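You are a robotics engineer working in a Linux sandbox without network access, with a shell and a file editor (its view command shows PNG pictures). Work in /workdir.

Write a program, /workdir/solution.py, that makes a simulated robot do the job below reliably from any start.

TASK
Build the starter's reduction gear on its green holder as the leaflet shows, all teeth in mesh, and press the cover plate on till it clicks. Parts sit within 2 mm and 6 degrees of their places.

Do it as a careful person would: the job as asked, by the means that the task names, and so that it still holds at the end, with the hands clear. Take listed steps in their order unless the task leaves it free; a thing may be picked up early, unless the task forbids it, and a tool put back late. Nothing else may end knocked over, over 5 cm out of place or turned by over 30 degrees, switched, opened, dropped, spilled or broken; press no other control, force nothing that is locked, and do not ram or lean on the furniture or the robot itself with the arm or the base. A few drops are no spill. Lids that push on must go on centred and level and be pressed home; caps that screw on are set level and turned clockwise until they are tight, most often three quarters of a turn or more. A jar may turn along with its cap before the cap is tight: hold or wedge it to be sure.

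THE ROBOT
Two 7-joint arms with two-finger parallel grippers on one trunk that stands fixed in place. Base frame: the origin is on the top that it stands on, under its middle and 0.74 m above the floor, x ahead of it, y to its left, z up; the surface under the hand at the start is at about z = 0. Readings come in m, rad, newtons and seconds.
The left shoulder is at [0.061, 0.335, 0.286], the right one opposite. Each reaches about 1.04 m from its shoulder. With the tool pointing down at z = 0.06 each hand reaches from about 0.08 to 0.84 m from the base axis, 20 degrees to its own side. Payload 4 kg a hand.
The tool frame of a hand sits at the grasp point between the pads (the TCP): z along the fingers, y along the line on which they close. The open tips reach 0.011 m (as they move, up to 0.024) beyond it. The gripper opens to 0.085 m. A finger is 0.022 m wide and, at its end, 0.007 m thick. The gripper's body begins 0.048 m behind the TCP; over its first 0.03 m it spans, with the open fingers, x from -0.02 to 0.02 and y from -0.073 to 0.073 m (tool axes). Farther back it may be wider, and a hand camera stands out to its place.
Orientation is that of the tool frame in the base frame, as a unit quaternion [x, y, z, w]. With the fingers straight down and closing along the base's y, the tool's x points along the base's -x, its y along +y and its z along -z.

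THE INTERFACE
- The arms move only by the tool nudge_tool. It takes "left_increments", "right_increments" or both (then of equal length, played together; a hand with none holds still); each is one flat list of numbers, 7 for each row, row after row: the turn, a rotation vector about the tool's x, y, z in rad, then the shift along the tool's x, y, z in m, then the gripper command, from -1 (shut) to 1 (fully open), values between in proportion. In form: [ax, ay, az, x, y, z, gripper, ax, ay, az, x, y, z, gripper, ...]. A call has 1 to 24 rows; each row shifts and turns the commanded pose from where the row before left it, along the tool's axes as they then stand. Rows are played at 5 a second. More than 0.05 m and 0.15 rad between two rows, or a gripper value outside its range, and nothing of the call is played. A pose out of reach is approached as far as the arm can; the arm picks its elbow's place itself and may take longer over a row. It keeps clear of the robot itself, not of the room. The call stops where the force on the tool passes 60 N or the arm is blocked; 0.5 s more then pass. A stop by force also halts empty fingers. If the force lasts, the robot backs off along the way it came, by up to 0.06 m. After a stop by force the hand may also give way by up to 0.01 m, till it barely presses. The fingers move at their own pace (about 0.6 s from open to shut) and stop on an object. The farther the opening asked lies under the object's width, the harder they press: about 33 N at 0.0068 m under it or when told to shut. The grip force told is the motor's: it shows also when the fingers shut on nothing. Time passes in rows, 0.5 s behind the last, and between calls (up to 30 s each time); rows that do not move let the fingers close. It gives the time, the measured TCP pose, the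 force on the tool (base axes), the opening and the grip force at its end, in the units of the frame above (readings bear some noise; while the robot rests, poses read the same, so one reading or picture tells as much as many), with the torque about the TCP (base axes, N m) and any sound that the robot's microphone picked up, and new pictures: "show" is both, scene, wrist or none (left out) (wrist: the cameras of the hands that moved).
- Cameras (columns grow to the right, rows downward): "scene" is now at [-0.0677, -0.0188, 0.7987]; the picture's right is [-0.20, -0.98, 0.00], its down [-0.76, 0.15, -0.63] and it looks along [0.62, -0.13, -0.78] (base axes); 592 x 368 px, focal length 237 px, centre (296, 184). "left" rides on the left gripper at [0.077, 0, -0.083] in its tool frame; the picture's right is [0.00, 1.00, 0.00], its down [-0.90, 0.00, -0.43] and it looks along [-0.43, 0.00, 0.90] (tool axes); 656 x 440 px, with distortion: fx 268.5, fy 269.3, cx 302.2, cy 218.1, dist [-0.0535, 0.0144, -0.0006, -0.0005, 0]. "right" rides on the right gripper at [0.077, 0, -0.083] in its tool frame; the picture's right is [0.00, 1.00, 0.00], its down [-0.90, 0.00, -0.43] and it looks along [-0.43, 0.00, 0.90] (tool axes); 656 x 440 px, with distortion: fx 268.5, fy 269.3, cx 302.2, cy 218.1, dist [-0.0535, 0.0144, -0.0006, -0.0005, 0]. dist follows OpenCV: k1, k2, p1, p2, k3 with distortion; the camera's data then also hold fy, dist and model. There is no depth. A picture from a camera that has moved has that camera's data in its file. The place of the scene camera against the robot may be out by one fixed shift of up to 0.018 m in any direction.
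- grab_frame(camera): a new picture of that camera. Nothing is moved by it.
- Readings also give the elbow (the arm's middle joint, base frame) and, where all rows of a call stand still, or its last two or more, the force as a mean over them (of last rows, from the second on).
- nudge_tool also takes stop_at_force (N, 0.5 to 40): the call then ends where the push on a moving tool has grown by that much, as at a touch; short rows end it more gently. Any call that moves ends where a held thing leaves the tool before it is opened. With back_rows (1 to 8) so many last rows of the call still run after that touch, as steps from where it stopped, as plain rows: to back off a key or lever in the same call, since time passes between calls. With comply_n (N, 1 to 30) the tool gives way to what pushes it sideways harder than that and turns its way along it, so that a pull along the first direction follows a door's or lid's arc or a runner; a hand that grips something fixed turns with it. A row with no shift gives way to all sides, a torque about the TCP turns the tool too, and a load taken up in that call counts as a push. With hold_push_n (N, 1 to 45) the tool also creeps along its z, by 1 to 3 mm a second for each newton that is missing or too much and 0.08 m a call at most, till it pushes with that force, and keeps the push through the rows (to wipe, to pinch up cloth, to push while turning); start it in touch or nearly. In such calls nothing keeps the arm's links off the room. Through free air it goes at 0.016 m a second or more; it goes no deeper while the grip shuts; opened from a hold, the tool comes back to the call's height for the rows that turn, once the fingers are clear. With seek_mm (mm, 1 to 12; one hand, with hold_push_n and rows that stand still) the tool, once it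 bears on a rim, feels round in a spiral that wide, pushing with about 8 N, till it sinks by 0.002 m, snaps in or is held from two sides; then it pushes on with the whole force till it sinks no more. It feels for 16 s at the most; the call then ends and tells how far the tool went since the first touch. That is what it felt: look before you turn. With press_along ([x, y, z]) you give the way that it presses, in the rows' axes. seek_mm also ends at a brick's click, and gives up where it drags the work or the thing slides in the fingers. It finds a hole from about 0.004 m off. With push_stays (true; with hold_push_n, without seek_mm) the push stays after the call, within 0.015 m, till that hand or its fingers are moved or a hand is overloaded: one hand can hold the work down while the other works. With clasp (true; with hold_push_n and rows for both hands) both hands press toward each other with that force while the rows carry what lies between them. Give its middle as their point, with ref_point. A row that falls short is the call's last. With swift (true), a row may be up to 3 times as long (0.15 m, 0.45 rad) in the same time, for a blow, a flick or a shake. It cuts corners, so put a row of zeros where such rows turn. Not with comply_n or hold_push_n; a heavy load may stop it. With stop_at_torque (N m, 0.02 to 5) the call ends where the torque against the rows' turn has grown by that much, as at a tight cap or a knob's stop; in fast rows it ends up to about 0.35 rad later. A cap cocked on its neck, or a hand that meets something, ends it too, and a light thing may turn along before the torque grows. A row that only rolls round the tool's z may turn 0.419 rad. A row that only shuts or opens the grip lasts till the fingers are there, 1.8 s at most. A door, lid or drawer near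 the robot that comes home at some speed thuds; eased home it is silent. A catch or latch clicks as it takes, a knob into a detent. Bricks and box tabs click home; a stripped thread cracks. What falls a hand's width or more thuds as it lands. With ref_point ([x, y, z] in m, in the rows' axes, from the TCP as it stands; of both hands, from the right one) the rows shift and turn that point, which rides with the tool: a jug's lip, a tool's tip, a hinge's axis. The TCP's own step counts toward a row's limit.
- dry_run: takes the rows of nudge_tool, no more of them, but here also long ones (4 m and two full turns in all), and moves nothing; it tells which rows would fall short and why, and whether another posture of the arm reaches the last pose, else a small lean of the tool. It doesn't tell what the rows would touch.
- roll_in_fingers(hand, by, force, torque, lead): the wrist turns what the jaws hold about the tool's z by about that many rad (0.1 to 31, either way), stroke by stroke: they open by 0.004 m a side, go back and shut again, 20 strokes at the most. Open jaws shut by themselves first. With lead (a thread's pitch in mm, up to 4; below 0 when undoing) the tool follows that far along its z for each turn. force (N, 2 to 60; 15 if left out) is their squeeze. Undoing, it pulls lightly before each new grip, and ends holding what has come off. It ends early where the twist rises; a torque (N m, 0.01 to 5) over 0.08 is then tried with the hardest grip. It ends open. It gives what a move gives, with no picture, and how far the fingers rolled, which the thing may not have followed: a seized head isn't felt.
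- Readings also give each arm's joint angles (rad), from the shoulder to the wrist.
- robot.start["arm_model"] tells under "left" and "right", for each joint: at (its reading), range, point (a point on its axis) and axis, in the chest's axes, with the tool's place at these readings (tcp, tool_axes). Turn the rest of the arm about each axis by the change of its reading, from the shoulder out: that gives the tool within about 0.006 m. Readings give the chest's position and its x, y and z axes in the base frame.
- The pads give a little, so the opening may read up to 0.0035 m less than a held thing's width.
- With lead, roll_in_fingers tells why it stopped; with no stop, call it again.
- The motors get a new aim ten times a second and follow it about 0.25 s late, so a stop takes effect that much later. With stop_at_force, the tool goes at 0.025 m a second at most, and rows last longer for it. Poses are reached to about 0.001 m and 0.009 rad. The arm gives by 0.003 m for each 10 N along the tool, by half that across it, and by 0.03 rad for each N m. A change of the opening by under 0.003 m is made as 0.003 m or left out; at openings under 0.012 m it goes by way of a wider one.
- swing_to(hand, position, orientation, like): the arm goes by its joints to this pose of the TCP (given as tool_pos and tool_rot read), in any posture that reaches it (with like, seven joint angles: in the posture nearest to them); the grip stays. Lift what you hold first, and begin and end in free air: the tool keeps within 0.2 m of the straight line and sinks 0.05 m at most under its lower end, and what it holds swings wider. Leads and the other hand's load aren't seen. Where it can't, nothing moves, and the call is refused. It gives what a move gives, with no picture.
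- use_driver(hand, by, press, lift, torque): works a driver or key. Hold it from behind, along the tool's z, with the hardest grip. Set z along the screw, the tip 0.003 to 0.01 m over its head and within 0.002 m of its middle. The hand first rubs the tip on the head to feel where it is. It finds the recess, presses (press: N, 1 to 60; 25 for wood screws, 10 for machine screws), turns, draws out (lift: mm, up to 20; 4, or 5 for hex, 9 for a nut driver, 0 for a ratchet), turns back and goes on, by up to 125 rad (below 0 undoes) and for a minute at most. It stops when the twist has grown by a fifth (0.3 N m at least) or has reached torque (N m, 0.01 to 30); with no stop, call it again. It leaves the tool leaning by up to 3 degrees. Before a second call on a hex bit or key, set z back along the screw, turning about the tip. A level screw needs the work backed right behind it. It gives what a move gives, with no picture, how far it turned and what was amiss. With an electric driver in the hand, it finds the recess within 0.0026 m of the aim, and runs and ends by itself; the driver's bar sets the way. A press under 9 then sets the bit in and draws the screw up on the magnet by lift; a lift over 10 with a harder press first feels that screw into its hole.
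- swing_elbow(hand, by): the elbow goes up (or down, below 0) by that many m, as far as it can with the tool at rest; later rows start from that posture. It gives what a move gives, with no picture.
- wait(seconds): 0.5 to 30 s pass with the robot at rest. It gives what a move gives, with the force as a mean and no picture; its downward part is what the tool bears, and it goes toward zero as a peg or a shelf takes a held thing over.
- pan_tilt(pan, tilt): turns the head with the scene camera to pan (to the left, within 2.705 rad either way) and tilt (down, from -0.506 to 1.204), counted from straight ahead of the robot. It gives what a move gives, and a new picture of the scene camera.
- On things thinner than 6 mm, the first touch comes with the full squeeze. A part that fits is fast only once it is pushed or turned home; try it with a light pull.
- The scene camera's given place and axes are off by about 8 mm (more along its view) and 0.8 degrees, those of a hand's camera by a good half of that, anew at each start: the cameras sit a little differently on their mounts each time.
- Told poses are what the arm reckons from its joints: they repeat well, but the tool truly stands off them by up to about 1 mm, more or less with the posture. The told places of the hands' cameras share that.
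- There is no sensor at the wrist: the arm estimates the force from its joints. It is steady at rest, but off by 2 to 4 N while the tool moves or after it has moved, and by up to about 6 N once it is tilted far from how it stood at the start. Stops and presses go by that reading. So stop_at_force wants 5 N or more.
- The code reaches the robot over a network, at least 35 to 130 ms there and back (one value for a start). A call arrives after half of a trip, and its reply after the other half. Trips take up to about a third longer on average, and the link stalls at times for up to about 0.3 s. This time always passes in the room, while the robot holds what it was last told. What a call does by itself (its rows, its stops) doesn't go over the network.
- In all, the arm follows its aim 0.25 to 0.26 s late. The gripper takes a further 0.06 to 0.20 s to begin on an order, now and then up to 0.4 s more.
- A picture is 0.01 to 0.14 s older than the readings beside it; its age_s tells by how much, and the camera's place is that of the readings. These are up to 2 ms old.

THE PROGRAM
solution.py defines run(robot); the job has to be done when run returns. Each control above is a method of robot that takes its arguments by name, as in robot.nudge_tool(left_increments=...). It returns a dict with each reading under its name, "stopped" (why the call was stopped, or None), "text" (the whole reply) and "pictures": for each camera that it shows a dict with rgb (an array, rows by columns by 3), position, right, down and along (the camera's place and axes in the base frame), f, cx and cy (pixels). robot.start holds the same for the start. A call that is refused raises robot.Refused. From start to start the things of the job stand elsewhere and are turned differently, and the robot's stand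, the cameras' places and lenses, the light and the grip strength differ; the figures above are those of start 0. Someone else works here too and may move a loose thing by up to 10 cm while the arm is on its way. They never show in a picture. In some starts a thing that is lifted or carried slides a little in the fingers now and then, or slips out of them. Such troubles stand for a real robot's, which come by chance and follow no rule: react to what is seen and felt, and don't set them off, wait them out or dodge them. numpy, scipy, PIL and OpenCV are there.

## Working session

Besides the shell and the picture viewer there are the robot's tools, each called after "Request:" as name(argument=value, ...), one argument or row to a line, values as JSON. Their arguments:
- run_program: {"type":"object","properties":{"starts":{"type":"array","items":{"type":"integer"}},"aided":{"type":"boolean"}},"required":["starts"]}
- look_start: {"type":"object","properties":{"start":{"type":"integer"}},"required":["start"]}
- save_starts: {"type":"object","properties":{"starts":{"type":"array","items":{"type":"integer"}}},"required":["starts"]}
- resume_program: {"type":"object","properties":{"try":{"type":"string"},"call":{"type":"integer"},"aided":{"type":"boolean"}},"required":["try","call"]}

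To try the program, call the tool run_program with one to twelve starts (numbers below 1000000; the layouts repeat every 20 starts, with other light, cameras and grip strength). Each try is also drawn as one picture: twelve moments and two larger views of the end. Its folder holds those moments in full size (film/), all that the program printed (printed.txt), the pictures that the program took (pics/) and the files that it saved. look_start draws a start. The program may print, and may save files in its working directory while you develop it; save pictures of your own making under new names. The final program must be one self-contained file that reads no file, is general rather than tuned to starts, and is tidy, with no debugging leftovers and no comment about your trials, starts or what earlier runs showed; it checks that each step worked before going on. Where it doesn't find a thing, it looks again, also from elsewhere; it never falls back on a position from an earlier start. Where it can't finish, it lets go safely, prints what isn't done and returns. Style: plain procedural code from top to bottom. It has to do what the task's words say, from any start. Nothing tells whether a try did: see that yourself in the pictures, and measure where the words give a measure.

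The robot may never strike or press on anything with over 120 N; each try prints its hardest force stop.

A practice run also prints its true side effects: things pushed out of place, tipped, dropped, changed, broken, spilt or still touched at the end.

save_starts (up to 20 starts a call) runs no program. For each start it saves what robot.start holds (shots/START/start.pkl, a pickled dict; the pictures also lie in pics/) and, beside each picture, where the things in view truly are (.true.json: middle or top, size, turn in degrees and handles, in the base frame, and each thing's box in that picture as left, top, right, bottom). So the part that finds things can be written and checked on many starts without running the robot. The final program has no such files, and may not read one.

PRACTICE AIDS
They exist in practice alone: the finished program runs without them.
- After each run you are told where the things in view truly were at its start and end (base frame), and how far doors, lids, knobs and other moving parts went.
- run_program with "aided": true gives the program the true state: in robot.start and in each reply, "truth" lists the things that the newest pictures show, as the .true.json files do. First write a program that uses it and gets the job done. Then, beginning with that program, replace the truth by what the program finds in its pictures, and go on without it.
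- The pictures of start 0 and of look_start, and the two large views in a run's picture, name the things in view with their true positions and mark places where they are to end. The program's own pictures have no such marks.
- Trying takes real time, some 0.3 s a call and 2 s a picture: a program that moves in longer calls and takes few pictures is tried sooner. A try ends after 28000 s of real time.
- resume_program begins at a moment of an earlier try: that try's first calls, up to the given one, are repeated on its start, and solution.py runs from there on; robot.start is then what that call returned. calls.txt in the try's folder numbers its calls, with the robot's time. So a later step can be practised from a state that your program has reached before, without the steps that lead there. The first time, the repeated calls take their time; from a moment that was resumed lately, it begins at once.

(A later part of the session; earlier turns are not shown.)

```bash
cd /workdir; cat dev/log.py dev/drop.py; cat ev.sh lg.sh build.sh; cat lib.py; ls runs | tail -40; nproc; free -g
```

```text
import pickle,time,sys,traceback
np.set_printoptions(suppress=True,precision=2,linewidth=200)
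LOG=open('log.txt','w'); VIEWS=[]; CALLS=[0]; LAST=['']; T0=time.time()
def log(*a): print(f"[{CALLS[0]} {state['reply'].get('time',0):.0f}s]",*a,file=LOG,flush=True)
def fmt(q): return '('+' '.join(f'{x:.1f}' for x in q[:3])+' | '+' '.join(f'{x:.3f}' for x in q[3:])+')'
class Counted:
    def __init__(s,r): s.r=r; s.start=r.start; s.Refused=r.Refused
    def __getattr__(s,n):
        f=getattr(s.r,n)
        def g(**k):
            CALLS[0]+=1
            r=f(**k)
            if n in('swing_elbow','swing_to'): print(CALLS[0],'ELBOW',n,k['hand'],np.array(state['reply'][k['hand']+'_joint angles']),np.array(r[k['hand']+'_joint angles']),r['stopped'],file=JL,flush=True)
            if n=='dry_run' and 'every row is in reach' not in r['text']:
                t=r['text'].replace('\n',' '); t=t[t.find('(row')+1:][:40]
                if t!=LAST[0]: log('DRY',r['text'][:170].replace('\n',' '))
                LAST[0]=t
            return r
        return g
def wrap(name,after):
    f=globals()[name]
    def g(*a,**k):
        r=f(*a,**k); after(r,*a,**k); return r
    globals()[name]=g
JL=open('joints.txt','w')
def a_play(r,hand,path,**o):
    m=measured(hand); e=m-path[-1]; rp=state['reply']
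    print(CALLS[0],hand[0],sys._getframe(3).f_code.co_name,fmt(m),np.array(rp[hand+'_joint angles']),np.array(rp[hand+'_elbow']),file=JL,flush=True)
    if r or o.get('hold_push_n') or o.get('stop_at_force') or np.abs(e)[:3].max()>2.5 or np.abs(e)[3:].max()>0.03:
        log('  ',sys._getframe(2).f_code.co_name,sys._getframe(3).f_code.co_name,hand[0],fmt(m),'e',fmt(e),'F',rp[hand+'_ft_force'],'w %.1f'%opening(hand),{k:v for k,v in o.items() if k not in('show','press_along')},(r or '')[11:90],rp.get('heard',''))
    elif rp.get('heard'): log('  HEARD',rp['heard'])
wrap('play',a_play)
def ix(f): return ([g is f for g in FORMS]+[True]).index(True) if 'outline' in f else f
def a_picture(v,c):
    if c=='scene': return
    v['truth']=state['reply'].get('truth'); v['n']=CALLS[0]
    d={k:x for k,x in v.items() if k not in('tones','tints','clear','past_fingers','rgb')}
    d.update(png=cv2.imencode('.png',v['rgb'])[1],who=[sys._getframe(i).f_code.co_name for i in range(2,6)],held=state.get('held') and (ix(state['held']['form']),state['held']['place']),built=len(state['built']))
    VIEWS.append(d)
wrap('picture',a_picture)
def name(t): return t['form']['kind']+('-askew' if is_askew(t['form']) else '' if t['form'] is STANDING[t['form']['kind']] else '-blank' if t['form'] is BLANK_DAMPER else '-lying')
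def snap():
    d={k:v for k,v in state.items() if k not in('robot','reply','loose','held','trail')}
    d.update(loose=[dict(t,form=ix(t['form'])) for t in state['loose']],held=state['held'] and dict(state['held'],form=ix(state['held']['form'])),calls=CALLS[0])
    pickle.dump(d,open(f'state{CALLS[0]:04d}.pkl','wb'))
def brief(ts): return ' '.join(f"{name(t)}({t['place'][0]:.0f},{t['place'][1]:.0f}){t['sure']:.2f}" for t in ts)
def sus(): return ' suspects '+' '.join(f'({p[0]:.0f},{p[1]:.0f})' for p in state['suspects'])
def a_stock(r,wide=False):
    log('STOCK',wide,state['holder seen by'],state.get('block'),state['leaflet']); log('  ',brief(state['loose']),sus()); snap()
wrap('take_stock',a_stock)
wrap('revisit',lambda r,t,v:log(' revisit',name(t),fmt(t['place']),'->',r and (name(r),fmt(r['place']),round(r['sure'],2))))
wrap('choose_grasp',lambda r,t:log(' choose',name(t),r and (r['hand'],fmt(r['pose']),r['detour'],r['width'],round(r['open'],1),'deep %.1f'%(np.linalg.norm((r['hover']-r['pose'])[:3])-14))))
wrap('refine',lambda r,sh,V,p:sys._getframe(2).f_code.co_name=='still_there' and log('  refine',len(V),fmt(r[0]-p),round(r[1],2)))
wrap('grasp',lambda r,p,t,a=None:log(' grasp',r,'w %.1f'%opening(p['hand']),state['held'] and fmt(state['held']['place'])))
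wrap('note_gear',lambda r,v:log(' gear',state['play'],'pin %.3f'%state['pin']))
wrap('seen_home',lambda r,h,k:log(' seen',k,'%.2f'%r))
wrap('insert',lambda r,h,k,q:log(' insert',r,fmt(measured(h)-q)))
wrap('put_down',lambda r,h:log(' PUT DOWN',r))
wrap('look_about',lambda r,k,s:(log(' ABOUT',fmt(s),brief(t for t in state['loose'] if t['form']['kind']==k),sus()),snap()))
wrap('press_home',lambda r,h,k:log(' press',r,state['heard']))
KEY={'case':'gear case','carrier':'planet carrier','damper':'gear damper','ring':'ring gear','bush':'planet bush','planet':'planet gear','sun':'sun gear','cover':'cover plate'}
def truth_of(v,kind):
    t=v.get('truth') or []
    if isinstance(t,dict): t=[x for l in t.values() for x in (l['things'] if isinstance(l,dict) else l)]
    return [x for x in t if x['name']==KEY[kind]]
def a_locate(r,k,V,spot,*a):
    own=frame(r['place'])@frame(r['form']['origin']); c=moved(middle(k),own)
    log(' LOCATE',k,'%.2f'%r['sure'],c,'tilt %.0f'%math.degrees(lean_of(own)),'TRUE',[(x['centre'],x['tilt']) for x in truth_of(V[0],k) if np.hypot(*(np.array(x['centre'][:2])*1000-spot[:2]))<90])
wrap('locate',a_locate)
wrap('covers',lambda r,t,v:log('  covers %.2f'%r))
wrap('coax',lambda r,h,t:log(' COAXED'))
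wrap('clear_gear',lambda r,*a:log(' CLEAR',r))
_bi=build_in
def build_in(k):
    snap(); r=_bi(k); log('BUILT',k,r,'real %.0f'%(time.time()-T0)); return r
_run=run
def run(robot):
    try: _run(Counted(robot))
    except Exception: log(traceback.format_exc()); raise
    finally: pickle.dump(VIEWS,open('views.pkl','wb'))

# practice only: lets parts fall on purpose, to try the recovery
_rng=np.random.default_rng(); _plan={'at':None}
_bi_drop=build_in
def build_in(kind):
    big=PARTS[kind]['count']==1
    _plan['at']=None
    if _rng.random()<(0.42 if big else 0.22): _plan['at']=_rng.choice(['grasp','seat'],p=[0.4,0.6]); _plan['share']=_rng.uniform(0.15,1.0)
    return _bi_drop(kind)
_play_drop=play
def play(hand,path,**o):
    names=[sys._getframe(i).f_code.co_name for i in range(1,6)]
    here='grasp' if names[1]=='grasp' else 'seat' if names[1]=='go' and 'seat' in names else None
    if state['held'] and _plan['at'] and here==_plan['at'] and len(path)>4 and not o.get('stop_at_force'):
        _plan['at']=None; k=max(1,int(_plan['share']*(len(path)-1))-3); path=path[:k+3]
        rows=increments(hand,path)[hand+'_increments']; w=state['width'][hand]
        for i in range(k-1,len(path)-1): rows[7*i+6]=float(min(1,2*(state['held']['width']+9)/OPEN-1))
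        state['reply']=state['robot'].nudge_tool(**{hand+'_increments':rows},show='none')
        state['aim'][hand]=measured(hand)
        _play_drop(hand,[state['aim'][hand]]*4,show='none')
        log('DROPPED',state['held']['form']['kind'],here,fmt(measured(hand)),'w %.1f'%opening(hand))
        return 'dropped'
    return _play_drop(hand,path,**o)
#!/bin/bash
# ev.sh RUN [FROM TO]: only the unusual events
W=400 ./lg.sh $1 ${2:-0} ${3:-99999} "DRY\|covers" | grep "DROPPED\|left the tool\|ABOUT\|LOCATE\|CLEAR\|COAXED\|PUT DOWN\|BUILT.*False\|grasp False\|insert False\|seen [a-z]* 0.[0-4]\|press False\|None$\|askew\|lying\|blank\|STOCK [A-Z]" | sed 's/STOCK \([A-Za-z]*\).*/STOCK \1/; s/ e (.*) F \[[^]]*\]//; s/{} *the held thing left the tool.*/SLIP/; s/ -\?0\.00[0-9] -\?0\.00[0-9])/)/g; s/\([0-9]\)\.[0-9] /\1 /g; s/  */ /g' | tail -n +2 | cut -c1-${W:-130}
#!/bin/bash
# lg.sh RUN FROM TO [pattern to drop]
awk -v a=${2:-0} -v b=${3:-99999} '{n=substr($1,2)+0; if(n>=a&&n<=b)print}' /workdir/runs/$1/log.txt | grep -v "${4:-zzzz}" | sed "s/np.float64//; s/ -\?0.000 -\?0.000)/)/g; s/{'stop_at_force': \([0-9]*\)}/sf\1/; s/row [0-9]* (\(left\|right\) hand)://; s/the force on the tool changed by as much.*/TOUCH/; s/ [0-9]*s\] */] /; s/'//g" | cut -c1-${W:-190}
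#!/bin/bash
cd /workdir
cat src/[0-9]*.py > solution.py
for f in "$@"; do cat dev/$f.py >> solution.py; done
python -c "import ast;ast.parse(open('solution.py').read())" && wc -l solution.py
import glob,json,pickle,sys,time
for _f in sorted(glob.glob('/workdir/src/[0-9]*.py')): exec(compile(open(_f).read(),_f,'exec'))
from PIL import Image
np.set_printoptions(suppress=True,precision=2,linewidth=170)
def save(ims,cols=3,name='/workdir/pics/s.png'):
    h=max(i.shape[0] for i in ims); w=max(i.shape[1] for i in ims); S=np.zeros((h*((len(ims)+cols-1)//cols),w*cols,3),np.uint8)
    for i,im in enumerate(ims):
        if im.ndim==2: im=np.repeat(im[...,None],3,2)
        S[(i//cols)*h:(i//cols)*h+im.shape[0],(i%cols)*w:(i%cols)*w+im.shape[1]]=np.clip(im,0,255)
    Image.fromarray(S).save(name)
def overlay(v,E,n=300,col=(255,0,0),margin=8,text=''):
    uv=project(v,E[:,:3]); c=(uv.max(0)+uv.min(0))/2
    half=(uv.max(0)-uv.min(0)).max()/2+margin; z=n/(2*half)
    im=cv2.warpAffine(v['rgb'],np.array([[z,0,(half-c[0])*z],[0,z,(half-c[1])*z]]),(n,n),flags=cv2.INTER_CUBIC)
    im=(255*(im/255.)**0.75).astype(np.uint8)
    if col:
        for q in (uv+half-c)*z: cv2.circle(im,(int(q[0]*16),int(q[1]*16)),14,col,-1,cv2.LINE_AA,4)
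    cv2.putText(im,text,(2,12),0,0.4,(255,255,0),1)
    return im
def start_views(s):
    state.update(reply=pickle.load(open(f'/workdir/shots/{s}/start.pkl','rb')),mount={})
    return [picture(c) for c in ('scene','left','right')]

def load_survey(s,run=None):
    f=sorted(glob.glob(f'/workdir/runs/{run or "*"}_start{s}/survey.pkl'))[-1]
    d=pickle.load(open(f,'rb')); state.update(d)
    for v in d['views']: v['tones']=cv2.GaussianBlur(16*np.sqrt(v['rgb'].astype(np.float32)+8),(0,0),0.6)
    d['views'][:]=[tinted(v) for v in d['views']]
    state['holder']=np.mean(list(d['holder seen by'].values()),axis=0)
    th={}
    for v in d['views']:
        t=v.get('truth') or []
        if isinstance(t,dict): t=[x for l in t.values() for x in (l['things'] if isinstance(l,dict) else l)]
        for x in t: th[(x['name'],tuple(np.round(np.array(x['centre'])[:2]*100)))]=x
    return d['views'],list(th.values())
def mosaic(V,c=(280,0),half=480,z=0,cell=1.5):
    ims,ws=[],[]
    for v in V:
        im,w,P=overhead(v,c,half,z,cell); ims.append(im); ws.append(w)
    ims=np.array(ims); ws=np.array(ws)**6
    m=(ims*ws[...,None]).sum(0)/(ws.sum(0)[...,None]+1e-12)
    return np.clip(m**2/256-8,0,255)[::-1,::-1].astype(np.uint8).copy()
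def run_dir(r): return (glob.glob(f'/workdir/runs/{r}') or sorted(glob.glob(f'/workdir/runs/{r}*')))[-1]
def load_views(r,pick=None):
    V=pickle.load(open(run_dir(r)+'/views.pkl','rb'))
    return V
def full(v):
    v=dict(v); v['rgb']=cv2.imdecode(v['png'],1)
    v['tones']=cv2.GaussianBlur(16*np.sqrt(v['rgb'].astype(np.float32)+8),(0,0),0.6)
    state['held']=v['held'] and {"form":FORMS[v["held"][0]] if isinstance(v["held"][0],int) else v["held"][0],'place':v['held'][1]}
    return tinted(masked(v))
def load_state(r,n=None):
    state['may lie']=set(PARTS)
    f=sorted(glob.glob(run_dir(r)+'/state*.pkl'))
    f=f[0] if n is None else [x for x in f if int(x[-8:-4])<=n][-1]
    d=pickle.load(open(f,'rb')); un=lambda t:dict(t,form=FORMS[t["form"]] if isinstance(t["form"],int) else t["form"])
    state.update(d); state.update(loose=[un(t) for t in d["loose"]],built=[t if isinstance(t,str) else FORMS[t["form"]]["kind"] for t in d["built"]],held=d["held"] and un(d["held"]))
def truths(v):
    t=v.get('truth') or []
    if isinstance(t,dict): t=[x for l in t.values() for x in (l['things'] if isinstance(l,dict) else l)]
    return t
def fmt(q): return '('+' '.join(f'{x:.1f}' for x in q[:3])+' | '+' '.join(f'{x:.3f}' for x in q[3:])+')'
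031_start11
031_start13
031_start15
031_start16
031_start18
031_start19
031_start2
031_start6
031_start8
032_start21
032_start23
032_start24
032_start25
032_start27
032_start28
032_start29
032_start32
032_start34
032_start37
032_start38
032_start39
033_start11
034_start11
035_start1
036_start18
037_start1
038_start18
039_start27
040_start40
040_start41
040_start42
040_start43
040_start44
040_start45
040_start46
040_start47
040_start48
040_start49
040_start50
040_start51
2
               total        used        free      shared  buff/cache   available
Mem:               3           0           3           0           0           3
Swap:              0           0           0
```

```bash
cd /workdir; for s in 40 41 44 45 46; do echo "=== $s"; ./ev.sh 040_start$s | head -42; done
```

```text
=== 40
[135] DROPPED damper seat (257 19 142 | 1.765) w 0.0
[143] LOCATE damper 0.19 [356.94 -6.28 82.68] tilt 103 TRUE []
[143] CLEAR False
[148] ABOUT (257 19 142 | 1.765) damper(261,-311)0.82 damper(228,-89)0.69 damper(255,400)0.64 damper(112,58)0.67 suspects 
[212] revisit damper (112 58 -0 | 0.164) -> (damper-lying, (102 58 -0 | 3.335), (0.63))
[213] choose damper-lying (left, (102 58 26 | 3.335), 2, 16.2, 28.2, deep 5.0)
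[223] play move l (202 -40 107 | 2.360) w 7 SLIP
[227] PUT DOWN [203.94 -41.45 83.79]
[234] ABOUT (203 -41 83 | ) damper(255,400)0.64 damper-lying(194,-31)0.78 suspects 
[235] choose damper-lying (left, (193 -31 26 | 0.818), 2, 14.2, 26.2, deep 5.0)
[237] revisit damper-lying (193 -31 -0 | 2.389) -> (damper-lying, (193 -33 -0 | 2.371), (0.64))
[238] choose damper-lying (left, (193 -33 26 | 0.800), 2, 14.2, 26.2, deep 5.0)
[254] PUT DOWN None
[258] choose damper-lying (right, (192 -30 25 | -3.927 0.800 0.000), 1, 16.2, 28.2, deep 2.0)
[262] revisit damper-lying (202 -40 -0 | 2.356) -> (damper-lying, (202 -39 -0 | 5.517), (0.69))
[263] choose damper-lying (right, (202 -39 26 | -2.337), 2, 14.2, 26.2, deep 5.0)
[279] PUT DOWN None
[280] choose damper-lying (right, (176 -14 26 | -0.785 0.800 0.000), 1, 16.2, 28.2, deep 2.0)
[282] revisit damper-lying (167 -4 -0 | 5.498) -> (damper-lying, (167 -5 -0 | 5.485), (0.71))
[283] choose damper-lying (right, (177 -14 26 | -0.798 0.800 -0.000), 1, 16.2, 28.2, deep 2.0)
[301] PUT DOWN None
[304] revisit damper (167 65 -0 | 5.498) -> (damper-lying, (157 72 -0 | 5.627), (0.73))
[305] choose damper-lying (right, (168 63 26 | -0.656 0.800 0.000), 1, 16.2, 28.2, deep 2.0)
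[322] PUT DOWN None
[367] DROPPED ring seat (412 7 135 | -2.152) w 62.7
[375] LOCATE ring 0.07 [358.22 -40.57 90.24] tilt 168 TRUE []
[375] CLEAR False
[380] ABOUT (412 7 135 | -2.152) ring(467,55)0.92 suspects 
[455] DROPPED bush grasp (321 -183 100 | -2.444) w 3.4
[462] ABOUT (321 -183 100 | -2.444) bush(193,-181)0.79 bush(321,-184)0.98 suspects 
[539] grasp False w 36 None
[555] DROPPED planet seat (373 -47 141 | 2.230) w 16.3
[563] LOCATE planet 0.21 [375.36 -77.63 86.67] tilt 79 TRUE []
[563] CLEAR False
[568] ABOUT (373 -47 141 | 2.230) planet(243,-254)0.95 planet(467,-48)0.74 planet(344,-166)0.91 planet(414,-43)0.49 suspects 
[709] DROPPED cover grasp (461 -368 106 | -3.144) w 24.3
[717] ABOUT (461 -368 106 | -3.144) cover(461,-368)0.81 suspects 
=== 41
[69] play move r (226 129 166 | -2.215) w 0 SLIP
[76] ABOUT (226 129 166 | -2.215) case(237,131)0.84 suspects (442,389)
[96] PUT DOWN None
[105] grasp False w 19 None
[107] revisit case (167 170 -0 | 4.706) -> None
[112] ABOUT (167 170 -0 | 4.706) case(87,183)0.79 suspects (410,423)
[258] DROPPED damper seat (358 82 143 | -0.325) w 0.0
[266] LOCATE damper 0.19 [344.53 -12.64 86.54] tilt 134 TRUE [([0.315, -0.04, 0.085], 0), ([0.378, -0.078, 0.085], 0)]
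[266] CLEAR False
[272] ABOUT (358 82 143 | -0.325) damper(257,400)0.62 damper-lying(354,84)0.76 damper(113,292)0.52 suspects (491,203) (514,183)
[273] choose damper-lying (right, (354 84 27 | -2.192), 2, 14.2, 26.2, deep 5.0)
[275] revisit damper-lying (354 84 -0 | 5.662) -> (damper-lying, (355 83 -0 | 5.655), (0.75))
[276] choose damper-lying (right, (355 83 27 | -2.199), 2, 14.2, 26.2, deep 5.0)
[292] PUT DOWN None
[293] choose damper-lying (right, (211 195 26 | -0.785 0.800 0.000), 1, 16.2, 28.2, deep 2.0)
[295] revisit damper-lying (202 205 -0 | 5.498) -> (damper-lying, (202 204 -0 | 5.502), (0.74))
[296] choose damper-lying (right, (211 195 26 | -0.781 0.800 0.000), 1, 16.2, 28.2, deep 2.0)
[313] PUT DOWN None
[358] DROPPED ring seat (335 180 134 | -2.188) w 62.4
[365] ABOUT (335 180 134 | -2.188) ring(326,268)0.85 suspects (465,436)
[602] DROPPED sun seat (426 92 160 | 3.802) w 3.2
 return 0 if np.linalg.norm(state.get(block, xy)[:2] - xy) < 160 else None
=== 44
[60] LOCATE case 0.57 [200.82 150.05 21.79] tilt 1 TRUE [([0.196, 0.156, 0.022], 0)]
[61] choose case-askew (right, (236 165 57 | -1.205 -0.022 -0.015), 1, (8.0), np.float64(21.1), deep 9.4)
[77] PUT DOWN [166.65 166.29 24.17]
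[82] ABOUT (166 166 24 | ) case(167,165)0.89 suspects 
[96] DROPPED case seat (241 108 167 | -1.365) w 0.0
[104] LOCATE case 0.12 [271.42 120.89 102.43] tilt 55 TRUE []
[104] CLEAR False
[109] ABOUT (241 108 167 | -1.365) case(231,127)0.89 suspects 
[313] DROPPED bush grasp (187 -39 38 | 3.485) w 3.6
[321] ABOUT (187 -39 38 | 3.485) bush(273,-166)0.97 bush(164,-12)0.95 bush(188,-40)0.75 suspects (398,183) (430,200) (430,210)
[424] DROPPED planet grasp (308 -213 39 | 2.071) w 15.9
[431] ABOUT (308 -213 39 | 2.071) planet(261,-69)0.93 planet(521,-268)0.99 planet(309,-213)0.95 suspects 
=== 45
[76] play move r (307 10 125 | -4.710) w 70 SLIP
[193] DROPPED damper grasp (226 -114 101 | -2.915) w 0.0
[200] ABOUT (226 -114 101 | -2.915) damper(205,449)0.64 damper(224,-115)0.70 suspects (9,-310) (-6,-327)
[347] DROPPED bush seat (196 -131 140 | 1.047) w 3.6
[355] ABOUT (196 -131 140 | 1.047) bush-lying(132,-186)0.62 suspects 
[356] choose bush-lying (left, (118 -179 26 | 2.693 0.800 0.000), 1, 11.0, 23.0, deep 2.0)
[358] revisit bush-lying (131 -186 -0 | 2.693) -> (bush-lying, (129 -189 -0 | 2.569), (0.66))
[359] choose bush-lying (left, (129 -189 26 | 2.569), 2, 11.0, 23.0, deep 5.0)
[375] PUT DOWN None
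[376] choose bush-lying (left, (247 -189 26 | 2.356 0.800 0.000), 1, 11.0, 23.0, deep 2.0)
[378] revisit bush-lying (257 -199 -0 | 2.356) -> (bush-lying, (256 -201 -0 | 2.373), (0.83))
[379] choose bush-lying (left, (245 -191 26 | 2.373 0.800 0.000), 1, 11.0, 23.0, deep 2.0)
[396] PUT DOWN None
[448] DROPPED planet seat (321 22 141 | 1.822 0.010 -0.003) w 16.0
[457] LOCATE planet 0.13 [326 50.91 77.16] tilt 77 TRUE []
[457] CLEAR False
[466] ABOUT (321 22 141 | 1.822 0.010 -0.003) planet(395,-222)0.96 planet(101,21)0.83 planet(314,-83)0.67 planet(437,206)0.52 susp
=== 46
[133] DROPPED damper grasp (233 -173 40 | 1.715) w 0.0
[140] ABOUT (233 -173 40 | 1.715) damper(492,-49)0.76 damper(240,-309)0.76 damper(258,401)0.59 damper(234,-172)0.77 suspects 
[184] DROPPED damper seat (330 -109 143 | 0.925) w 0.0
[192] LOCATE damper 0.19 [334 -41.87 94 ] tilt 107 TRUE [([0.314, -0.04, 0.085], 0)]
[192] CLEAR False
[197] ABOUT (330 -109 143 | 0.925) damper(240,-309)0.76 damper(258,401)0.59 damper(301,-127)0.64 suspects 
[304] grasp False w 22 None
[313] grasp False w 23 None
[321] grasp False w 22 None
[432] STOCK False
[485] PUT DOWN None
[592] DROPPED sun seat (422 98 159 | 1.394) w 3.5
 return 0 if np.linalg.norm(state.get(block, xy)[:2] - xy) < 160 else None
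```

```bash
cd /workdir; for s in 47 48 49 50 51; do echo "=== $s"; ./ev.sh 040_start$s | head -60; done
```

```text
=== 47
[99] DROPPED carrier seat (307 -89 189 | -1.748) w 44.1
[107] LOCATE carrier 0.11 [298.42 -83.99 110.62] tilt 168 TRUE []
[107] CLEAR False
[112] ABOUT (307 -89 189 | -1.748) carrier-lying(431,8)0.66 carrier-lying(359,-58)0.49 suspects 
[113] choose carrier-lying (right, (428 -2 38 | -1.835 0.300 0.000), 2, 51.6, 63.6, deep 8.0)
[115] revisit carrier-lying (430 8 -0 | 4.448) -> (carrier-lying, (430 8 -0 | 4.445), (0.67))
[116] choose carrier-lying (right, (428 -1 38 | -1.839 0.300 -0.000), 2, 51.6, 63.6, deep 8.0)
[132] PUT DOWN None
[133] choose carrier-lying (right, (222 35 37 | -1.571 0.600 0.000), 0, 51.6, 63.6, deep 8.0)
[135] revisit carrier-lying (222 50 -0 | 4.712) -> (carrier-lying, (218 51 -0 | 4.651), (0.58))
[136] choose carrier-lying (right, (217 36 37 | -1.632 0.600 0.000), 0, 51.6, 63.6, deep 8.0)
[178] DROPPED damper seat (300 -178 143 | -4.084) w 8.6
[186] LOCATE damper 0.20 [288.08 -65 83.52] tilt 118 TRUE []
[186] CLEAR False
[191] ABOUT (300 -178 143 | -4.084) damper(436,-196)0.82 damper(205,-254)0.78 damper(214,346)0.62 damper(311,-204)0.77 suspects 
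[575] DROPPED sun seat (372 26 159 | -2.435) w 3.1
[583] LOCATE sun 0.15 [323.84 -90.77 113.75] tilt 7 TRUE []
[583] CLEAR False
[588] ABOUT (372 26 159 | -2.435) sun(417,106)0.75 suspects 
[636] DROPPED cover seat (346 -203 154 | -2.435) w 24.2
[644] LOCATE cover 0.01 [ 331.22 -162.59 124.81] tilt 113 TRUE []
[644] CLEAR False
[649] ABOUT (346 -203 154 | -2.435) cover(372,-279)0.71 suspects 
=== 48
[48] case(236,158)0.77 carrier-lying(431,11)0.55 ring(182,317)0.88 sun(427,241)0.66 cover(134,-69)0.85 bush(244,-94)0.97 bush(382,
[86] choose carrier-lying (right, (441 6 37 | -0.448 0.300 -0.000), 2, 51.6, 63.6, deep 8.0)
[88] revisit carrier-lying (431 10 -1 | 5.835) -> (carrier-lying, (431 11 -0 | 5.838), (0.74))
[89] choose carrier-lying (right, (441 7 38 | -0.445 0.300 0.000), 2, 51.6, 63.6, deep 8.0)
[105] PUT DOWN None
[106] choose carrier-lying (right, (266 175 38 | -0.785 0.600 -0.000), 0, 51.6, 63.6, deep 8.0)
[108] revisit carrier-lying (256 185 -0 | 5.498) -> (carrier-lying, (254 184 -0 | 5.487), (0.76))
[109] choose carrier-lying (right, (265 173 38 | -0.796 0.600 -0.000), 0, 51.6, 63.6, deep 8.0)
[119] DROPPED carrier seat (278 111 161 | -0.755 0.105 -0.001) w 44.0
[127] LOCATE carrier 0.02 [292.25 19.11 31.84] tilt 25 TRUE []
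[127] CLEAR False
[133] ABOUT (278 111 161 | -0.755 0.105 -0.001) suspects (201,179)
[139] LOCATE carrier 0.57 [203.66 183.13 17.43] tilt 71 TRUE [([0.204, 0.183, 0.018], 71)]
[140] choose carrier-askew (right, (203 154 35 | -1.688 0.864 -0.095), 1, (51.6), np.float64(64.1), deep 11.0)
[158] PUT DOWN [116.08 150.32 61 ]
[163] ABOUT (116 150 61 | ) carrier(117,151)0.84 suspects 
[240] DROPPED damper seat (426 -218 143 | -1.961) w 0.0
[247] ABOUT (426 -218 143 | -1.961) damper(329,-350)0.66 damper(207,451)0.60 damper-blank(377,-1)0.57 damper-lying(450,-293)0.67 s
[247] choose damper-blank None
[249] revisit damper-blank (377 -1 -0 | 1.336) -> None
[254] ABOUT (377 -1 -0 | 1.336) damper(329,-350)0.66 damper(207,451)0.60 damper-lying(450,-293)0.67 suspects 
[259] choose damper-lying (left, (436 -291 26 | 3.017 0.800 0.000), 1, 16.2, 28.2, deep 2.0)
[263] revisit damper-lying (449 -292 -0 | 3.017) -> (damper-lying, (449 -293 -0 | 3.001), (0.69))
[264] choose damper-lying (left, (436 -291 26 | 3.001 0.800 0.000), 1, 16.2, 28.2, deep 2.0)
[282] PUT DOWN None
[365] DROPPED ring grasp (180 317 93 | -3.759) w 62.4
[372] ABOUT (180 317 93 | -3.759) ring(179,315)0.92 suspects (413,487)
[450] DROPPED bush seat (356 -164 142 | -3.144) w 3.6
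[457] ABOUT (356 -164 142 | -3.144) bush(399,-102)0.93 bush(382,-238)0.99 suspects 
[466] grasp False w 22 None
[511] DROPPED bush grasp (399 -101 101 | -3.150) w 3.6
[519] ABOUT (399 -101 101 | -3.150) bush(398,-103)0.96 suspects 
[631] play move l (208 -211 141 | 1.684) w 15 SLIP
[639] ABOUT (208 -211 141 | 1.684) planet(293,-199)0.94 suspects 
[685] DROPPED sun seat (366 125 160 | 1.739) w 3.2
[693] LOCATE sun 0.18 [316.24 23.44 84 ] tilt 117 TRUE []
[693] CLEAR False
 return 0 if np.linalg.norm(state.get(block, xy)[:2] - xy) < 160 else None
=== 49
[99] grasp False w 63 None
[107] grasp False w 64 None
[115] grasp False w 64 None
[125] LOCATE carrier 0.70 [368.54 276.87 41.54] tilt 3 TRUE [([0.368, 0.278, 0.043], 2)]
[129] choose carrier-askew (left, (368 278 78 | 4.005 0.043 0.029), 1, (51.6), np.float64(63.0), deep 8.9)
[145] PUT DOWN [202.48 64.84 58.63]
[152] ABOUT (202 64 58 | ) carrier(203,67)0.83 suspects (460,272) (460,210)
[155] revisit carrier (202 67 0 | 1.228) -> None
[162] ABOUT (202 67 0 | 1.228) carrier-lying(217,-13)0.47 suspects (460,274) (460,214)
[163] choose carrier-lying (left, (214 -29 36 | 1.386 -0.800 0.000), 0, 51.6, 63.6, deep 8.0)
[165] revisit carrier-lying (217 -12 -1 | 4.528) -> None
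[171] ABOUT (217 -12 -1 | 4.528) suspects (477,205) (477,135) (217,-18)
[177] LOCATE carrier 0.20 [481 271.28 18.72] tilt 118 TRUE []
[186] LOCATE carrier 0.22 [497 192.38 23.11] tilt 161 TRUE []
[196] LOCATE carrier 0.41 [219.17 -2.05 16.54] tilt 71 TRUE [([0.219, -0.002, 0.018], 71)]
[197] choose carrier-askew (left, (220 1 35 | 1.355 0.095 0.037), 1, (11.7), np.float64(24.9), deep 7.3)
[213] PUT DOWN [163.38 -79.57 57.68]
[219] ABOUT (163 -79 57 | ) carrier-lying(163,-83)0.47 suspects 
[220] choose carrier-lying (left, (155 -90 37 | 0.837 -0.300 0.000), 2, 51.6, 63.6, deep 8.0)
[222] revisit carrier-lying (163 -82 -1 | 3.979) -> None
[227] ABOUT (163 -82 -1 | 3.979) suspects (161,-85)
[233] LOCATE carrier 0.44 [170.36 -75.09 16.83] tilt 71 TRUE [([0.171, -0.075, 0.018], 71)]
[234] choose carrier-askew (left, (172 -73 36 | 0.832 0.066 0.022), 1, (11.7), np.float64(24.3), deep 6.8)
[250] PUT DOWN [163.89 -79. 58.24]
[256] ABOUT (163 -79 58 | ) suspects (156,-79)
[262] LOCATE carrier 0.46 [166.67 -71.66 16 ] tilt 71 TRUE [([0.167, -0.071, 0.018], 72)]
[263] choose carrier-askew (left, (142 -90 35 | 0.644 -0.716 0.017), 1, (51.6), np.float64(65.4), deep 9.4)
[279] PUT DOWN [167.67 -75.52 60.59]
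[284] ABOUT (167 -75 60 | ) carrier(167,-78)0.87 suspects 
[298] DROPPED carrier seat (282 -52 189 | 3.489) w 44.0
[311] LOCATE carrier 0.19 [427.93 20.05 65.32] tilt 58 TRUE []
[311] CLEAR False
[316] ABOUT (282 -52 189 | 3.489) carrier(169,-75)0.80 suspects (475,172) (493,30) (483,120)
[349] revisit damper (491 66 -1 | 2.271) -> (damper-blank, (373 62 -0 | 0.161), (0.77))
[353] choose damper-blank (left, (383 64 29 | 0.161 0.800 -0.000), 2, 15.2, 27.2, deep 6.5)
[356] revisit damper-blank (373 62 -0 | 0.161) -> (damper, (371 63 -1 | 0.185), (0.67))
[364] DROPPED damper grasp (371 63 39 | 1.745) w 0.0
[377] LOCATE damper 0.22 [344.26 -12.73 98.52] tilt 75 TRUE []
[377] CLEAR False
[382] ABOUT (371 63 39 | 1.745) damper(462,114)0.68 damper(257,401)0.67 damper(374,63)0.88 damper(476,70)0.76 suspects (504,-17) (
[422] grasp False w 19 None
[454] revisit damper (462 113 -1 | 2.657) -> (damper-blank, (339 167 62 | 2.746), (0.64))
[458] choose damper-blank (left, (349 163 92 | 2.746 -0.800 0.000), 2, 15.2, 27.2, deep 6.5)
[460] revisit damper-blank (339 167 62 | 2.746) -> None
[465] ABOUT (339 167 62 | 2.746) damper(257,401)0.67 damper-lying(464,134)0.62 damper(350,394)0.51 suspects (507,-15) (497,50) (50
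[466] choose damper-lying (left, (463 133 26 | 3.496), 2, 14.2, 26.2, deep 5.0)
[468] revisit damper-lying (463 133 -1 | 1.926) -> None
[473] ABOUT (463 133 -1 | 1.926) damper(257,401)0.67 damper(350,394)0.51 damper-lying(463,133)0.54 damper(338,168)0.55 suspects (5
[479] revisit damper (257 400 -1 | 2.241) -> None
[485] ABOUT (257 400 -1 | 2.241) damper(350,394)0.51 damper-lying(463,133)0.54 damper(338,168)0.55 damper(454,147)0.78 suspects (4
[489] revisit damper (453 147 -1 | 1.937) -> (damper-lying, (463 133 -1 | 1.948), (0.55))
[490] choose damper-lying (left, (463 133 26 | 3.519), 2, 14.2, 26.2, deep 5.0)
[506] PUT DOWN None
[510] choose damper-lying (right, (167 8 25 | -1.571 -0.800 0.000), 1, 16.2, 28.2, deep 2.0)
[512] revisit damper-lying (167 -5 -1 | 1.571) -> (damper-lying, (168 -5 -0 | 1.567), (0.76))
[513] choose damper-lying (right, (168 7 26 | -1.574 -0.800 0.000), 1, 16.2, 28.2, deep 2.0)
[529] PUT DOWN None
[574] DROPPED ring grasp (177 254 31 | -2.259) w 62.7
[580] ABOUT (177 254 31 | -2.259) ring(179,253)0.96 suspects (438,457)
[625] DROPPED bush seat (346 -73 141 | -3.140) w 3.6
=== 50
[65] DROPPED case grasp (265 45 64 | -2.997) w 8.0
[88] play move r (344 -5 138 | 0.520 -0.024 0.006) w 0 SLIP
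[88] insert False (7 1 34 | -0.004 -0.019 0.006)
[96] LOCATE case 0.47 [355 -40.88 69 ] tilt 4 TRUE [([0.364, -0.04, 0.07], 0)]
[103] CLEAR True
[184] DROPPED damper seat (354 -110 142 | -1.421) w 8.7
[192] LOCATE damper 0.20 [342.26 -12.52 84.76] tilt 75 TRUE [([0.314, -0.04, 0.085], 0)]
[192] CLEAR False
[198] ABOUT (354 -110 142 | -1.421) damper(411,81)0.77 damper(256,400)0.67 damper(338,-134)0.81 suspects 
[306] DROPPED bush seat (340 -53 140 | -1.398) w 3.7
[314] LOCATE bush 0.10 [306.91 -66.21 72.28] tilt 30 TRUE []
[314] CLEAR False
[319] ABOUT (340 -53 140 | -1.398) bush(277,-342)0.94 bush(187,-112)0.77 bush(286,-99)0.98 suspects (466,181) (468,194) (506,176)
[431] play move l (247 -243 142 | 1.943) w 15 SLIP
[438] ABOUT (247 -243 142 | 1.943) planet(209,-390)0.92 planet(358,66)0.60 planet(240,-249)0.88 planet-lying(410,-96)0.62 suspects
[449] play move l (240 -249 120 | 2.284) w 15 SLIP
[456] ABOUT (240 -249 120 | 2.284) planet(209,-390)0.92 planet(358,66)0.60 planet-lying(410,-96)0.62 planet(212,-276)0.91 suspects
[509] PUT DOWN None
[543] choose planet-lying (right, (410 -106 41 | -1.583 0.800 0.000), 2, 12.0, 24.0, deep 5.0)
[545] revisit planet-lying (410 -95 4 | -0.012) -> None
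[550] ABOUT (410 -95 4 | -0.012) planet(358,66)0.60 suspects 
[563] play move r (359 -58 142 | -1.337) w 16 SLIP
[575] LOCATE planet 0.74 [360.33 -52.06 89.32] tilt 54 TRUE [([0.361, -0.051, 0.09], 52), ([0.339, -0.033, 0.083], 0), ([0.371, -0
[576] choose planet-askew (left, (363 -44 117 | 1.402 -0.029 0.053), 1, (24.3), np.float64(33.6), deep 2.0)
[592] PUT DOWN [166.57 30.53 14.26]
[597] ABOUT (166 30 14 | ) planet(166,28)0.74 suspects 
[603] LOCATE planet 0.20 [341.43 -36.18 87.23] tilt 82 TRUE [([0.339, -0.033, 0.083], 0), ([0.371, -0.028, 0.083], 180)]
[603] CLEAR False
[609] ABOUT (359 -58 142 | -1.337) planet(166,28)0.74 suspects 
=== 51
[139] DROPPED damper grasp (349 -85 39 | 1.639) w 8.3
[147] LOCATE damper 0.22 [334.13 18.93 82 ] tilt 156 TRUE []
[147] CLEAR False
[152] ABOUT (349 -85 39 | 1.639) damper(91,-167)0.69 damper(206,453)0.60 damper(350,-84)0.88 damper(263,-111)0.73 suspects 
[226] DROPPED damper seat (146 -115 143 | 2.883) w 0.0
[233] ABOUT (146 -115 143 | 2.883) damper(206,453)0.60 damper-lying(106,-200)0.69 suspects (12,-306)
[236] choose damper-lying (left, (105 -199 26 | 3.322), 2, 16.2, 28.2, deep 5.0)
[238] revisit damper-lying (105 -199 -1 | 3.322) -> (damper-lying, (106 -199 -1 | 3.359), (0.6))
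[241] choose damper-lying (left, (106 -199 26 | 3.359), 2, 16.2, 28.2, deep 5.0)
[257] PUT DOWN None
[258] choose damper-lying (left, (103 -129 25 | 3.142 0.800 0.000), 1, 16.2, 28.2, deep 2.0)
[260] revisit damper-lying (117 -129 -1 | 3.142) -> (damper-lying, (117 -129 -1 | 3.140), (0.86))
[261] choose damper-lying (left, (103 -129 25 | 3.140 0.800 0.000), 1, 16.2, 28.2, deep 2.0)
[277] PUT DOWN None
[324] play move l (306 12 134 | 1.052) w 62 SLIP
[332] LOCATE ring 0.61 [288.41 12.91 98.28] tilt 1 TRUE [([0.29, 0.017, 0.099], 0)]
[333] choose ring-askew (left, (287 12 111 | 3.327 0.071 -0.013), 1, (70.3), np.float64(84.0), deep 9.6)
[349] PUT DOWN [ 116.79 -164.91 9.27]
[356] ABOUT (116 -164 9 | ) ring(117,-164)0.85 suspects 
[362] LOCATE ring 0.06 [299.09 18.55 102 ] tilt 70 TRUE []
[362] CLEAR False
[367] ABOUT (306 12 134 | 1.052) ring(117,-164)0.85 suspects 
[411] DROPPED bush seat (359 -63 142 | 1.748) w 3.5
[419] LOCATE bush 0.03 [341.11 66.44 104.38] tilt 89 TRUE []
[419] CLEAR False
[424] ABOUT (359 -63 142 | 1.748) bush(271,-189)0.95 bush(389,-247)0.97 bush(397,-126)0.95 bush-lying(310,106)0.52 suspects (325,1
[469] DROPPED bush seat (287 -101 141 | 2.090) w 3.5
[477] LOCATE bush 0.02 [316.92 -7.82 75.02] tilt 83 TRUE [([0.321, -0.003, 0.083], 0)]
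[477] CLEAR False
[482] ABOUT (287 -101 141 | 2.090) bush(389,-247)0.97 bush-lying(310,106)0.52 bush(272,-189)0.96 suspects (342,151) (335,158) (275
[560] play move r (407 105 141 | -2.672) w 16 SLIP
[568] LOCATE planet 0.15 [301.57 31.37 76.66] tilt 74 TRUE []
[568] CLEAR False
[573] ABOUT (407 105 141 | -2.672) planet(434,-257)0.98 planet(439,172)0.93 planet(286,133)0.69 planet-lying(402,112)0.69 suspects
[615] play move r (439 171 139 | -2.435) w 16 SLIP
[622] ABOUT (439 171 139 | -2.435) planet(286,133)0.69 planet-lying(402,112)0.69 planet(439,172)0.86 planet-lying(239,121)0.58 sus
[636] DROPPED planet seat (387 114 141 | -0.724) w 16.0
[644] LOCATE planet 0.12 [321.45 49.24 81 ] tilt 89 TRUE [([0.32, -0.004, 0.083], 0)]
[644] CLEAR False
[649] ABOUT (387 114 141 | -0.724) planet(286,133)0.69 planet-lying(402,112)0.69 planet-lying(239,121)0.58 planet(438,171)0.94 pla
[685] revisit planet (286 133 62 | 0.000) -> None
[690] ABOUT (286 133 62 | 0.000) planet-lying(402,112)0.69 planet-lying(239,121)0.58 planet-lying(260,141)0.63 suspects 
[691] choose planet-lying (right, (401 111 38 | -2.486), 2, 12.0, 24.0, deep 5.0)
[693] revisit planet-lying (401 111 -0 | 2.226) -> (planet-lying, (401 111 -0 | 2.240), (0.81))
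[694] choose planet-lying (right, (401 111 38 | -2.473), 2, 12.0, 24.0, deep 5.0)
[710] PUT DOWN None
[711] choose planet-lying (right, (117 115 38 | -2.356), 2, 12.0, 24.0, deep 5.0)
[713] revisit planet-lying (117 115 -0 | 2.356) -> (planet-lying, (116 115 -0 | 2.356), (0.78))
[714] choose planet-lying (right, (105 126 29 | -0.786 -0.800 -0.000), 1, 24.3, 36.3, deep 3.0)
[730] PUT DOWN None
[749] DROPPED planet seat (287 5 143 | -1.215) w 16.0
[758] LOCATE planet 0.11 [308 32.75 89.49] tilt 89 TRUE [([0.313, 0.027, 0.083], 0), ([0.32, -0.003, 0.083], 0)]
[758] CLEAR False
[765] ABOUT (287 5 143 | -1.215) planet-lying(239,121)0.58 planet-lying(260,141)0.63 planet(264,90)0.78 planet(371,18)0.55 suspect
[765] choose planet None
[767] choose planet None
[769] choose planet None
[771] choose planet None
[771] choose planet-lying None
[773] revisit planet-lying (259 141 -0 | 0.971) -> (planet, (263 91 -0 | 0.150), (0.75))
```

```bash
cd /workdir; W=330 ./lg.sh 040_start44 0 82 "DRY" | cut -c1-420; echo; W=200 ./lg.sh 040_start46 295 490 "DRY\|insert\|press\|gear\|seen"
```

```text
[47] STOCK False {left: array([356.1 ,  59.87,  -1.13,  -0.  ]), right: array([356.94,  59.8 ,  -0.85,  -0.  ])} [442.94 211.8    0.     1.12] [534.44  59.8    0.    -0.  ]
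[47] carrier(453,367)0.88 ring(359,349)0.82 sun(423,177)0.82 cover(445,-78)0.84 bush(188,-40)0.98 bush(273,-166)0.97 bush(164,-12)0.95 planet(310,-214)0.99 planet(261,-69)0.93 planet(521,-268)0.99 damper(353,-222)0.97 damper(353,-133)0.90 damper(199,-149)0.69 damper(260,491)0.62  suspects (184,160) (467,555)
[60] LOCATE case 0.57 [200.82 150.05  21.79] tilt 1 TRUE [([0.196, 0.156, 0.022], 0)]
[60] covers 0.97
[60] covers 0.96
[60] covers 0.95
[61] choose case-askew (right, (236.0 165.5 57.7 | -1.205 -0.022 -0.015), 1, (8.0), np.float64(21.1), deep 9.4)
[64] play move r (236.1 165.1 81.1 | -1.202 -0.020 -0.018) e (-0.2 -0.5 -0.1 | 0.002 0.003 -0.003) F [0.4, -2.4, 0.5] w 21.2 sf12  
[65] play move r (235.7 165.3 58.0 | -1.204 -0.025 -0.019) e (-0.3 -0.2 0.3 | 0.001 -0.003 -0.004) F [-1.4, -1.1, 0.0] w 21.2 sf9  
[68] grasp True w 8.0 (0.1 -37.5 -59.7 | 1.205 -0.005 0.030)
[72] play move r (205.3 166.3 63.8 | -1.578 -0.016 -0.001) e (0.6 0.2 -0.3 | -0.007 0.000 -0.001) F [-1.3, -0.7, -1.8] w 8.0 sf9  
[73] play move r (205.5 166.7 58.2 | -1.568 -0.016 -0.004) e (0.8 0.6 1.1 | 0.003 0.000 -0.004) F [-0.6, -0.5, 1.3] w 8.0 sf6  
[77] PUT DOWN [166.65 166.29  24.17]
[82] ABOUT (166.6 166.3 24.2 | ) case(167,165)0.89  suspects 

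[295] choose bush (right, (366.6 -128.7 31.2 | -2.094), 0, 11.0, 23.0, deep 4.8)
[297] revisit bush (366.6 -128.7 -0.5 | 0.000) -> (bush, (366.7 -128.0 -0.7 | 0.000), (0.9))
[298] choose bush (right, (366.7 -128.0 31.0 | -1.745), 0, 11.0, 23.0, deep 4.8)
[302] play move r (366.8 -127.9 49.5 | -1.742 0.004 -0.002) e (0.1 0.1 -0.3 | 0.003 0.004 -0.002) F [-2.4, -0.2, 1.5] w 22.7 sf12  
[302] refine 1 (-0.1 0.0 0.0 | 0.000) 0.21
[304] grasp False w 22.7 None
[307] revisit bush (366.7 -128.0 -0.7 | 0.000) -> (bush, (366.9 -128.0 -0.7 | 0.000), (0.89))
[308] choose bush (right, (366.9 -128.0 31.0 | -1.745), 0, 11.0, 23.0, deep 4.8)
[311] play move r (367.1 -127.8 49.9 | -1.745) e (0.2 0.2 0.1 | 0.000) F [-1.8, -1.1, 0.4] w 23.2 sf12  
[311] refine 1 (-0.2 0.0 -0.0 | 0.000) 0.23
[313] grasp False w 23.2 None
[315] revisit bush (366.9 -128.0 -0.7 | 0.000) -> (bush, (367.1 -128.2 -0.7 | 0.000), (0.93))
[316] choose bush (right, (367.1 -128.2 31.0 | -1.745), 0, 11.0, 23.0, deep 4.8)
[319] play move r (367.3 -128.7 50.1 | -1.745) e (0.2 -0.5 0.3 | 0.000) F [-1.8, 1.0, -1.3] w 22.7 sf12  
[319] refine 1 (-0.4 -0.4 -0.0 | 0.000) 0.24
[321] grasp False w 22.7 None
[322] choose bush (right, (473.2 44.9 31.2 | -2.094), 0, 11.0, 23.0, deep 4.8)
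[324] revisit bush (473.2 44.9 -0.5 | 0.000) -> (bush, (473.4 46.0 -0.7 | 0.000), (0.82))
[325] choose bush (right, (473.4 46.0 31.0 | -2.094), 0, 11.0, 23.0, deep 4.8)
[328] play move r (473.5 46.1 49.1 | -2.094 -0.002 -0.001) e (0.1 0.1 -0.7 | 0.000 -0.002 -0.001) F [-1.7, -0.1, -0.8] w 22.4 sf12  
[328] refine 1 (0.4 0.5 0.1 | 0.000) 0.8
[328] refine 2 (0.2 0.3 -0.2 | 0.000) 0.79
[329] play move r (473.8 46.2 30.6 | -2.094 -0.002 -0.001) e (0.2 -0.1 -0.2 | 0.000 -0.002 -0.001) F [-1.7, -0.5, -1.7] w 22.4 sf9  
[332] grasp True w 10.9 (-0.1 0.0 -31.6 | 2.094 -0.001 0.002)
[340] play move r (374.9 -34.1 116.9 | -2.096 -0.004 -0.000) e (0.2 0.0 0.0 | -0.002 -0.003 -0.000) F [-0.8, -1.0, 0.7] w 10.9 sf6  
[344] play move r (374.9 -34.3 126.9 | -2.096 -0.004 -0.000) e (0.2 -0.2 -0.2 | -0.001 -0.004 -0.000) F [-0.8, -1.4, -0.1] w 0.0 sf8  
[345] play move r (375.3 -34.3 114.2 | -2.096 0.007 0.004) e (0.6 -0.2 3.1 | -0.001 0.007 0.004) F [-2.4, -1.0, 5.2] w 0.0 sf7  
[346] play move r (375.6 -34.0 114.7 | -2.097 -0.000 0.004) e (0.9 0.1 3.6 | -0.002 -0.000 0.004) F [-1.0, -0.2, 0.7] w 0.0 sf7  TOUCH
[350] BUILT bush True real 1038
[357] choose bush (right, (451.9 -298.3 31.0 | -3.491), 0, 11.0, 23.0, deep 4.8)
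[359] revisit bush (451.9 -298.3 -0.7 | 0.000) -> (bush, (452.2 -298.6 -0.7 | 0.000), (0.91))
[360] choose bush (right, (452.2 -298.6 31.0 | -3.491), 0, 11.0, 23.0, deep 4.8)
[363] play move r (452.1 -298.6 49.5 | -3.493 0.002 -0.000) e (-0.1 -0.0 -0.3 | -0.003 0.002 -0.000) F [-1.1, -0.2, -1.6] w 22.4 sf12  
[363] refine 1 (-0.3 -0.3 -0.1 | 0.000) 0.73
[363] refine 2 (-0.1 -0.1 0.1 | 0.000) 0.79
[364] play move r (452.3 -298.3 31.1 | -3.491 0.000 0.002) e (0.2 0.4 -0.0 | -0.001 0.000 0.002) F [-2.4, -1.2, 0.3] w 22.4 sf9  
[367] grasp True w 10.9 (0.2 0.0 -31.8 | -2.793)
[371] play move r (344.4 -25.9 121.1 | -3.491) e (0.5 0.4 4.3 | -0.001) F [-2.9, -1.3, 0.0] w 10.9 sf6  TOUCH
[372] play move r (344.2 -25.8 120.5 | -3.491 0.000 0.002) e (0.3 0.5 3.7 | -0.001 0.000 0.002) F [-2.8, -1.7, 0.1] w 10.9 sf6  TOUCH
[373] play bear_down r (343.9 -28.0 115.0 | -3.487 -0.011 -0.018) e (-0.3 -2.2 -5.5 | 0.004 -0.012 -0.020) F [1.5, 2.2, 6.0] w 10.9 {hold_push_n: 8, seek_mm: 3}  
[378] play move r (343.1 -26.0 127.0 | -3.498 -0.004 0.001) e (-0.6 0.2 -0.1 | -0.000 -0.004 0.001) F [-0.1, -0.2, 0.3] w 0.0 sf8  
[379] play move r (342.7 -26.2 115.3 | -3.498 -0.004 0.001) e (-1.0 0.0 4.2 | -0.000 -0.004 0.001) F [-1.4, -1.1, 1.9] w 0.0 sf7  TOUCH
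[383] BUILT bush True real 1132
[432] STOCK False {left: array([356.63, -40.12,  -0.5 ,  -0.  ]), right: array([356.93, -39.43,  -0.67,   0.  ])} [462.93 206.49   0.     1.4 ] [529.43 -21.74   0.    -0.04]
[432] sun(454,167)0.63 cover(451,-147)0.88 bush(366,-129)0.94 planet(107,-255)0.99 planet(178,-29)0.92 planet(241,-111)0.88  suspects (442,215) (499,203) (447,230)
[433] choose bush (left, (366.5 -128.6 31.2 | 1.745), 0, 11.0, 23.0, deep 4.8)
[435] revisit bush (366.5 -128.6 -0.5 | 0.000) -> (bush, (366.5 -128.8 -0.5 | 0.000), (0.94))
[436] choose bush (left, (366.5 -128.8 31.2 | 1.745), 0, 11.0, 23.0, deep 4.8)
[439] play move l (366.7 -129.0 49.6 | 1.748 0.002 -0.001) e (0.2 -0.2 -0.4 | 0.002 0.002 -0.001) F [1.7, 1.3, -0.5] w 23.7 sf12  
[439] refine 1 (0.3 0.2 -0.0 | 0.000) 0.79
[439] refine 2 (0.1 0.1 0.1 | 0.000) 0.85
[440] play move l (366.5 -128.3 31.5 | 1.748 0.002 -0.001) e (-0.1 0.4 0.2 | 0.002 0.002 -0.001) F [1.7, -1.1, -0.9] w 23.7 sf9  
[443] grasp True w 10.9 (-0.4 -0.0 -31.9 | -1.745 0.000 0.002)
[449] play move l (353.3 -58.3 117.1 | 1.739 -0.001 -0.002) e (0.1 -0.0 0.1 | -0.006 -0.003 -0.002) F [0.2, -1.1, -0.5] w 10.9 sf6  
[453] play move l (353.2 -58.5 126.9 | 1.748 0.000 -0.003) e (-0.1 0.2 -0.3 | 0.003 0.000 -0.003) F [1.3, 0.2, -1.1] w 0.0 sf8  
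[454] play move l (352.6 -58.9 115.5 | 1.739 0.000 -0.003) e (-0.7 -0.2 4.3 | -0.005 0.000 -0.003) F [1.5, 0.8, -0.1] w 0.0 sf7  TOUCH
[458] BUILT bush True real 1298
[465] choose planet (left, (108.5 -253.4 31.0 | 3.840 -0.300 0.000), 1, 24.3, 36.3, deep 4.8)
[468] revisit planet (107.0 -254.6 -0.7 | 0.000) -> (planet, (106.4 -256.1 -0.4 | -0.014), (0.77))
[469] choose planet (left, (107.9 -255.0 31.2 | 3.825 -0.300 0.000), 1, 24.3, 36.3, deep 4.8)
[472] play move l (107.2 -254.6 50.5 | 3.822 -0.300 -0.002) e (-0.7 0.4 0.5 | -0.003 0.000 -0.002) F [1.8, -0.2, 0.2] w 36.8 sf12  
[472] refine 1 (0.5 0.1 0.1 | 0.000) 0.94
[472] refine 2 (0.2 -0.0 -0.2 | 0.000) 0.86
[473] play move l (107.4 -254.9 30.9 | 3.829 -0.300 -0.001) e (-0.7 0.1 -0.1 | 0.003 -0.000 -0.001) F [0.8, -0.6, -2.4] w 36.8 sf9  
[476] grasp True w 24.3 (-8.0 -0.0 -30.7 | 2.421 -0.229 0.197)
[480] play move l (272.7 -213.6 36.6 | 3.843 -0.299 -0.000) e (-0.5 -0.0 -0.6 | 0.004 0.001 -0.000) F [1.0, 1.0, -1.9] w 24.3 sf9  
[481] play move l (273.0 -214.0 30.8 | 3.843 -0.299 -0.000) e (-0.2 -0.4 0.6 | 0.004 0.001 -0.000) F [1.7, 1.1, 1.1] w 24.3 sf6  
[485] PUT DOWN None
[486] choose planet (left, (272.1 -214.5 30.8 | 3.840), 0, 24.3, 36.3, deep 4.8)
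[488] revisit planet (272.1 -214.5 -0.5 | 0.000) -> (planet, (272.0 -215.2 -0.4 | -0.013), (0.88))
[489] choose planet (left, (272.0 -215.2 30.9 | 3.827), 0, 24.3, 36.3, deep 4.8)
```

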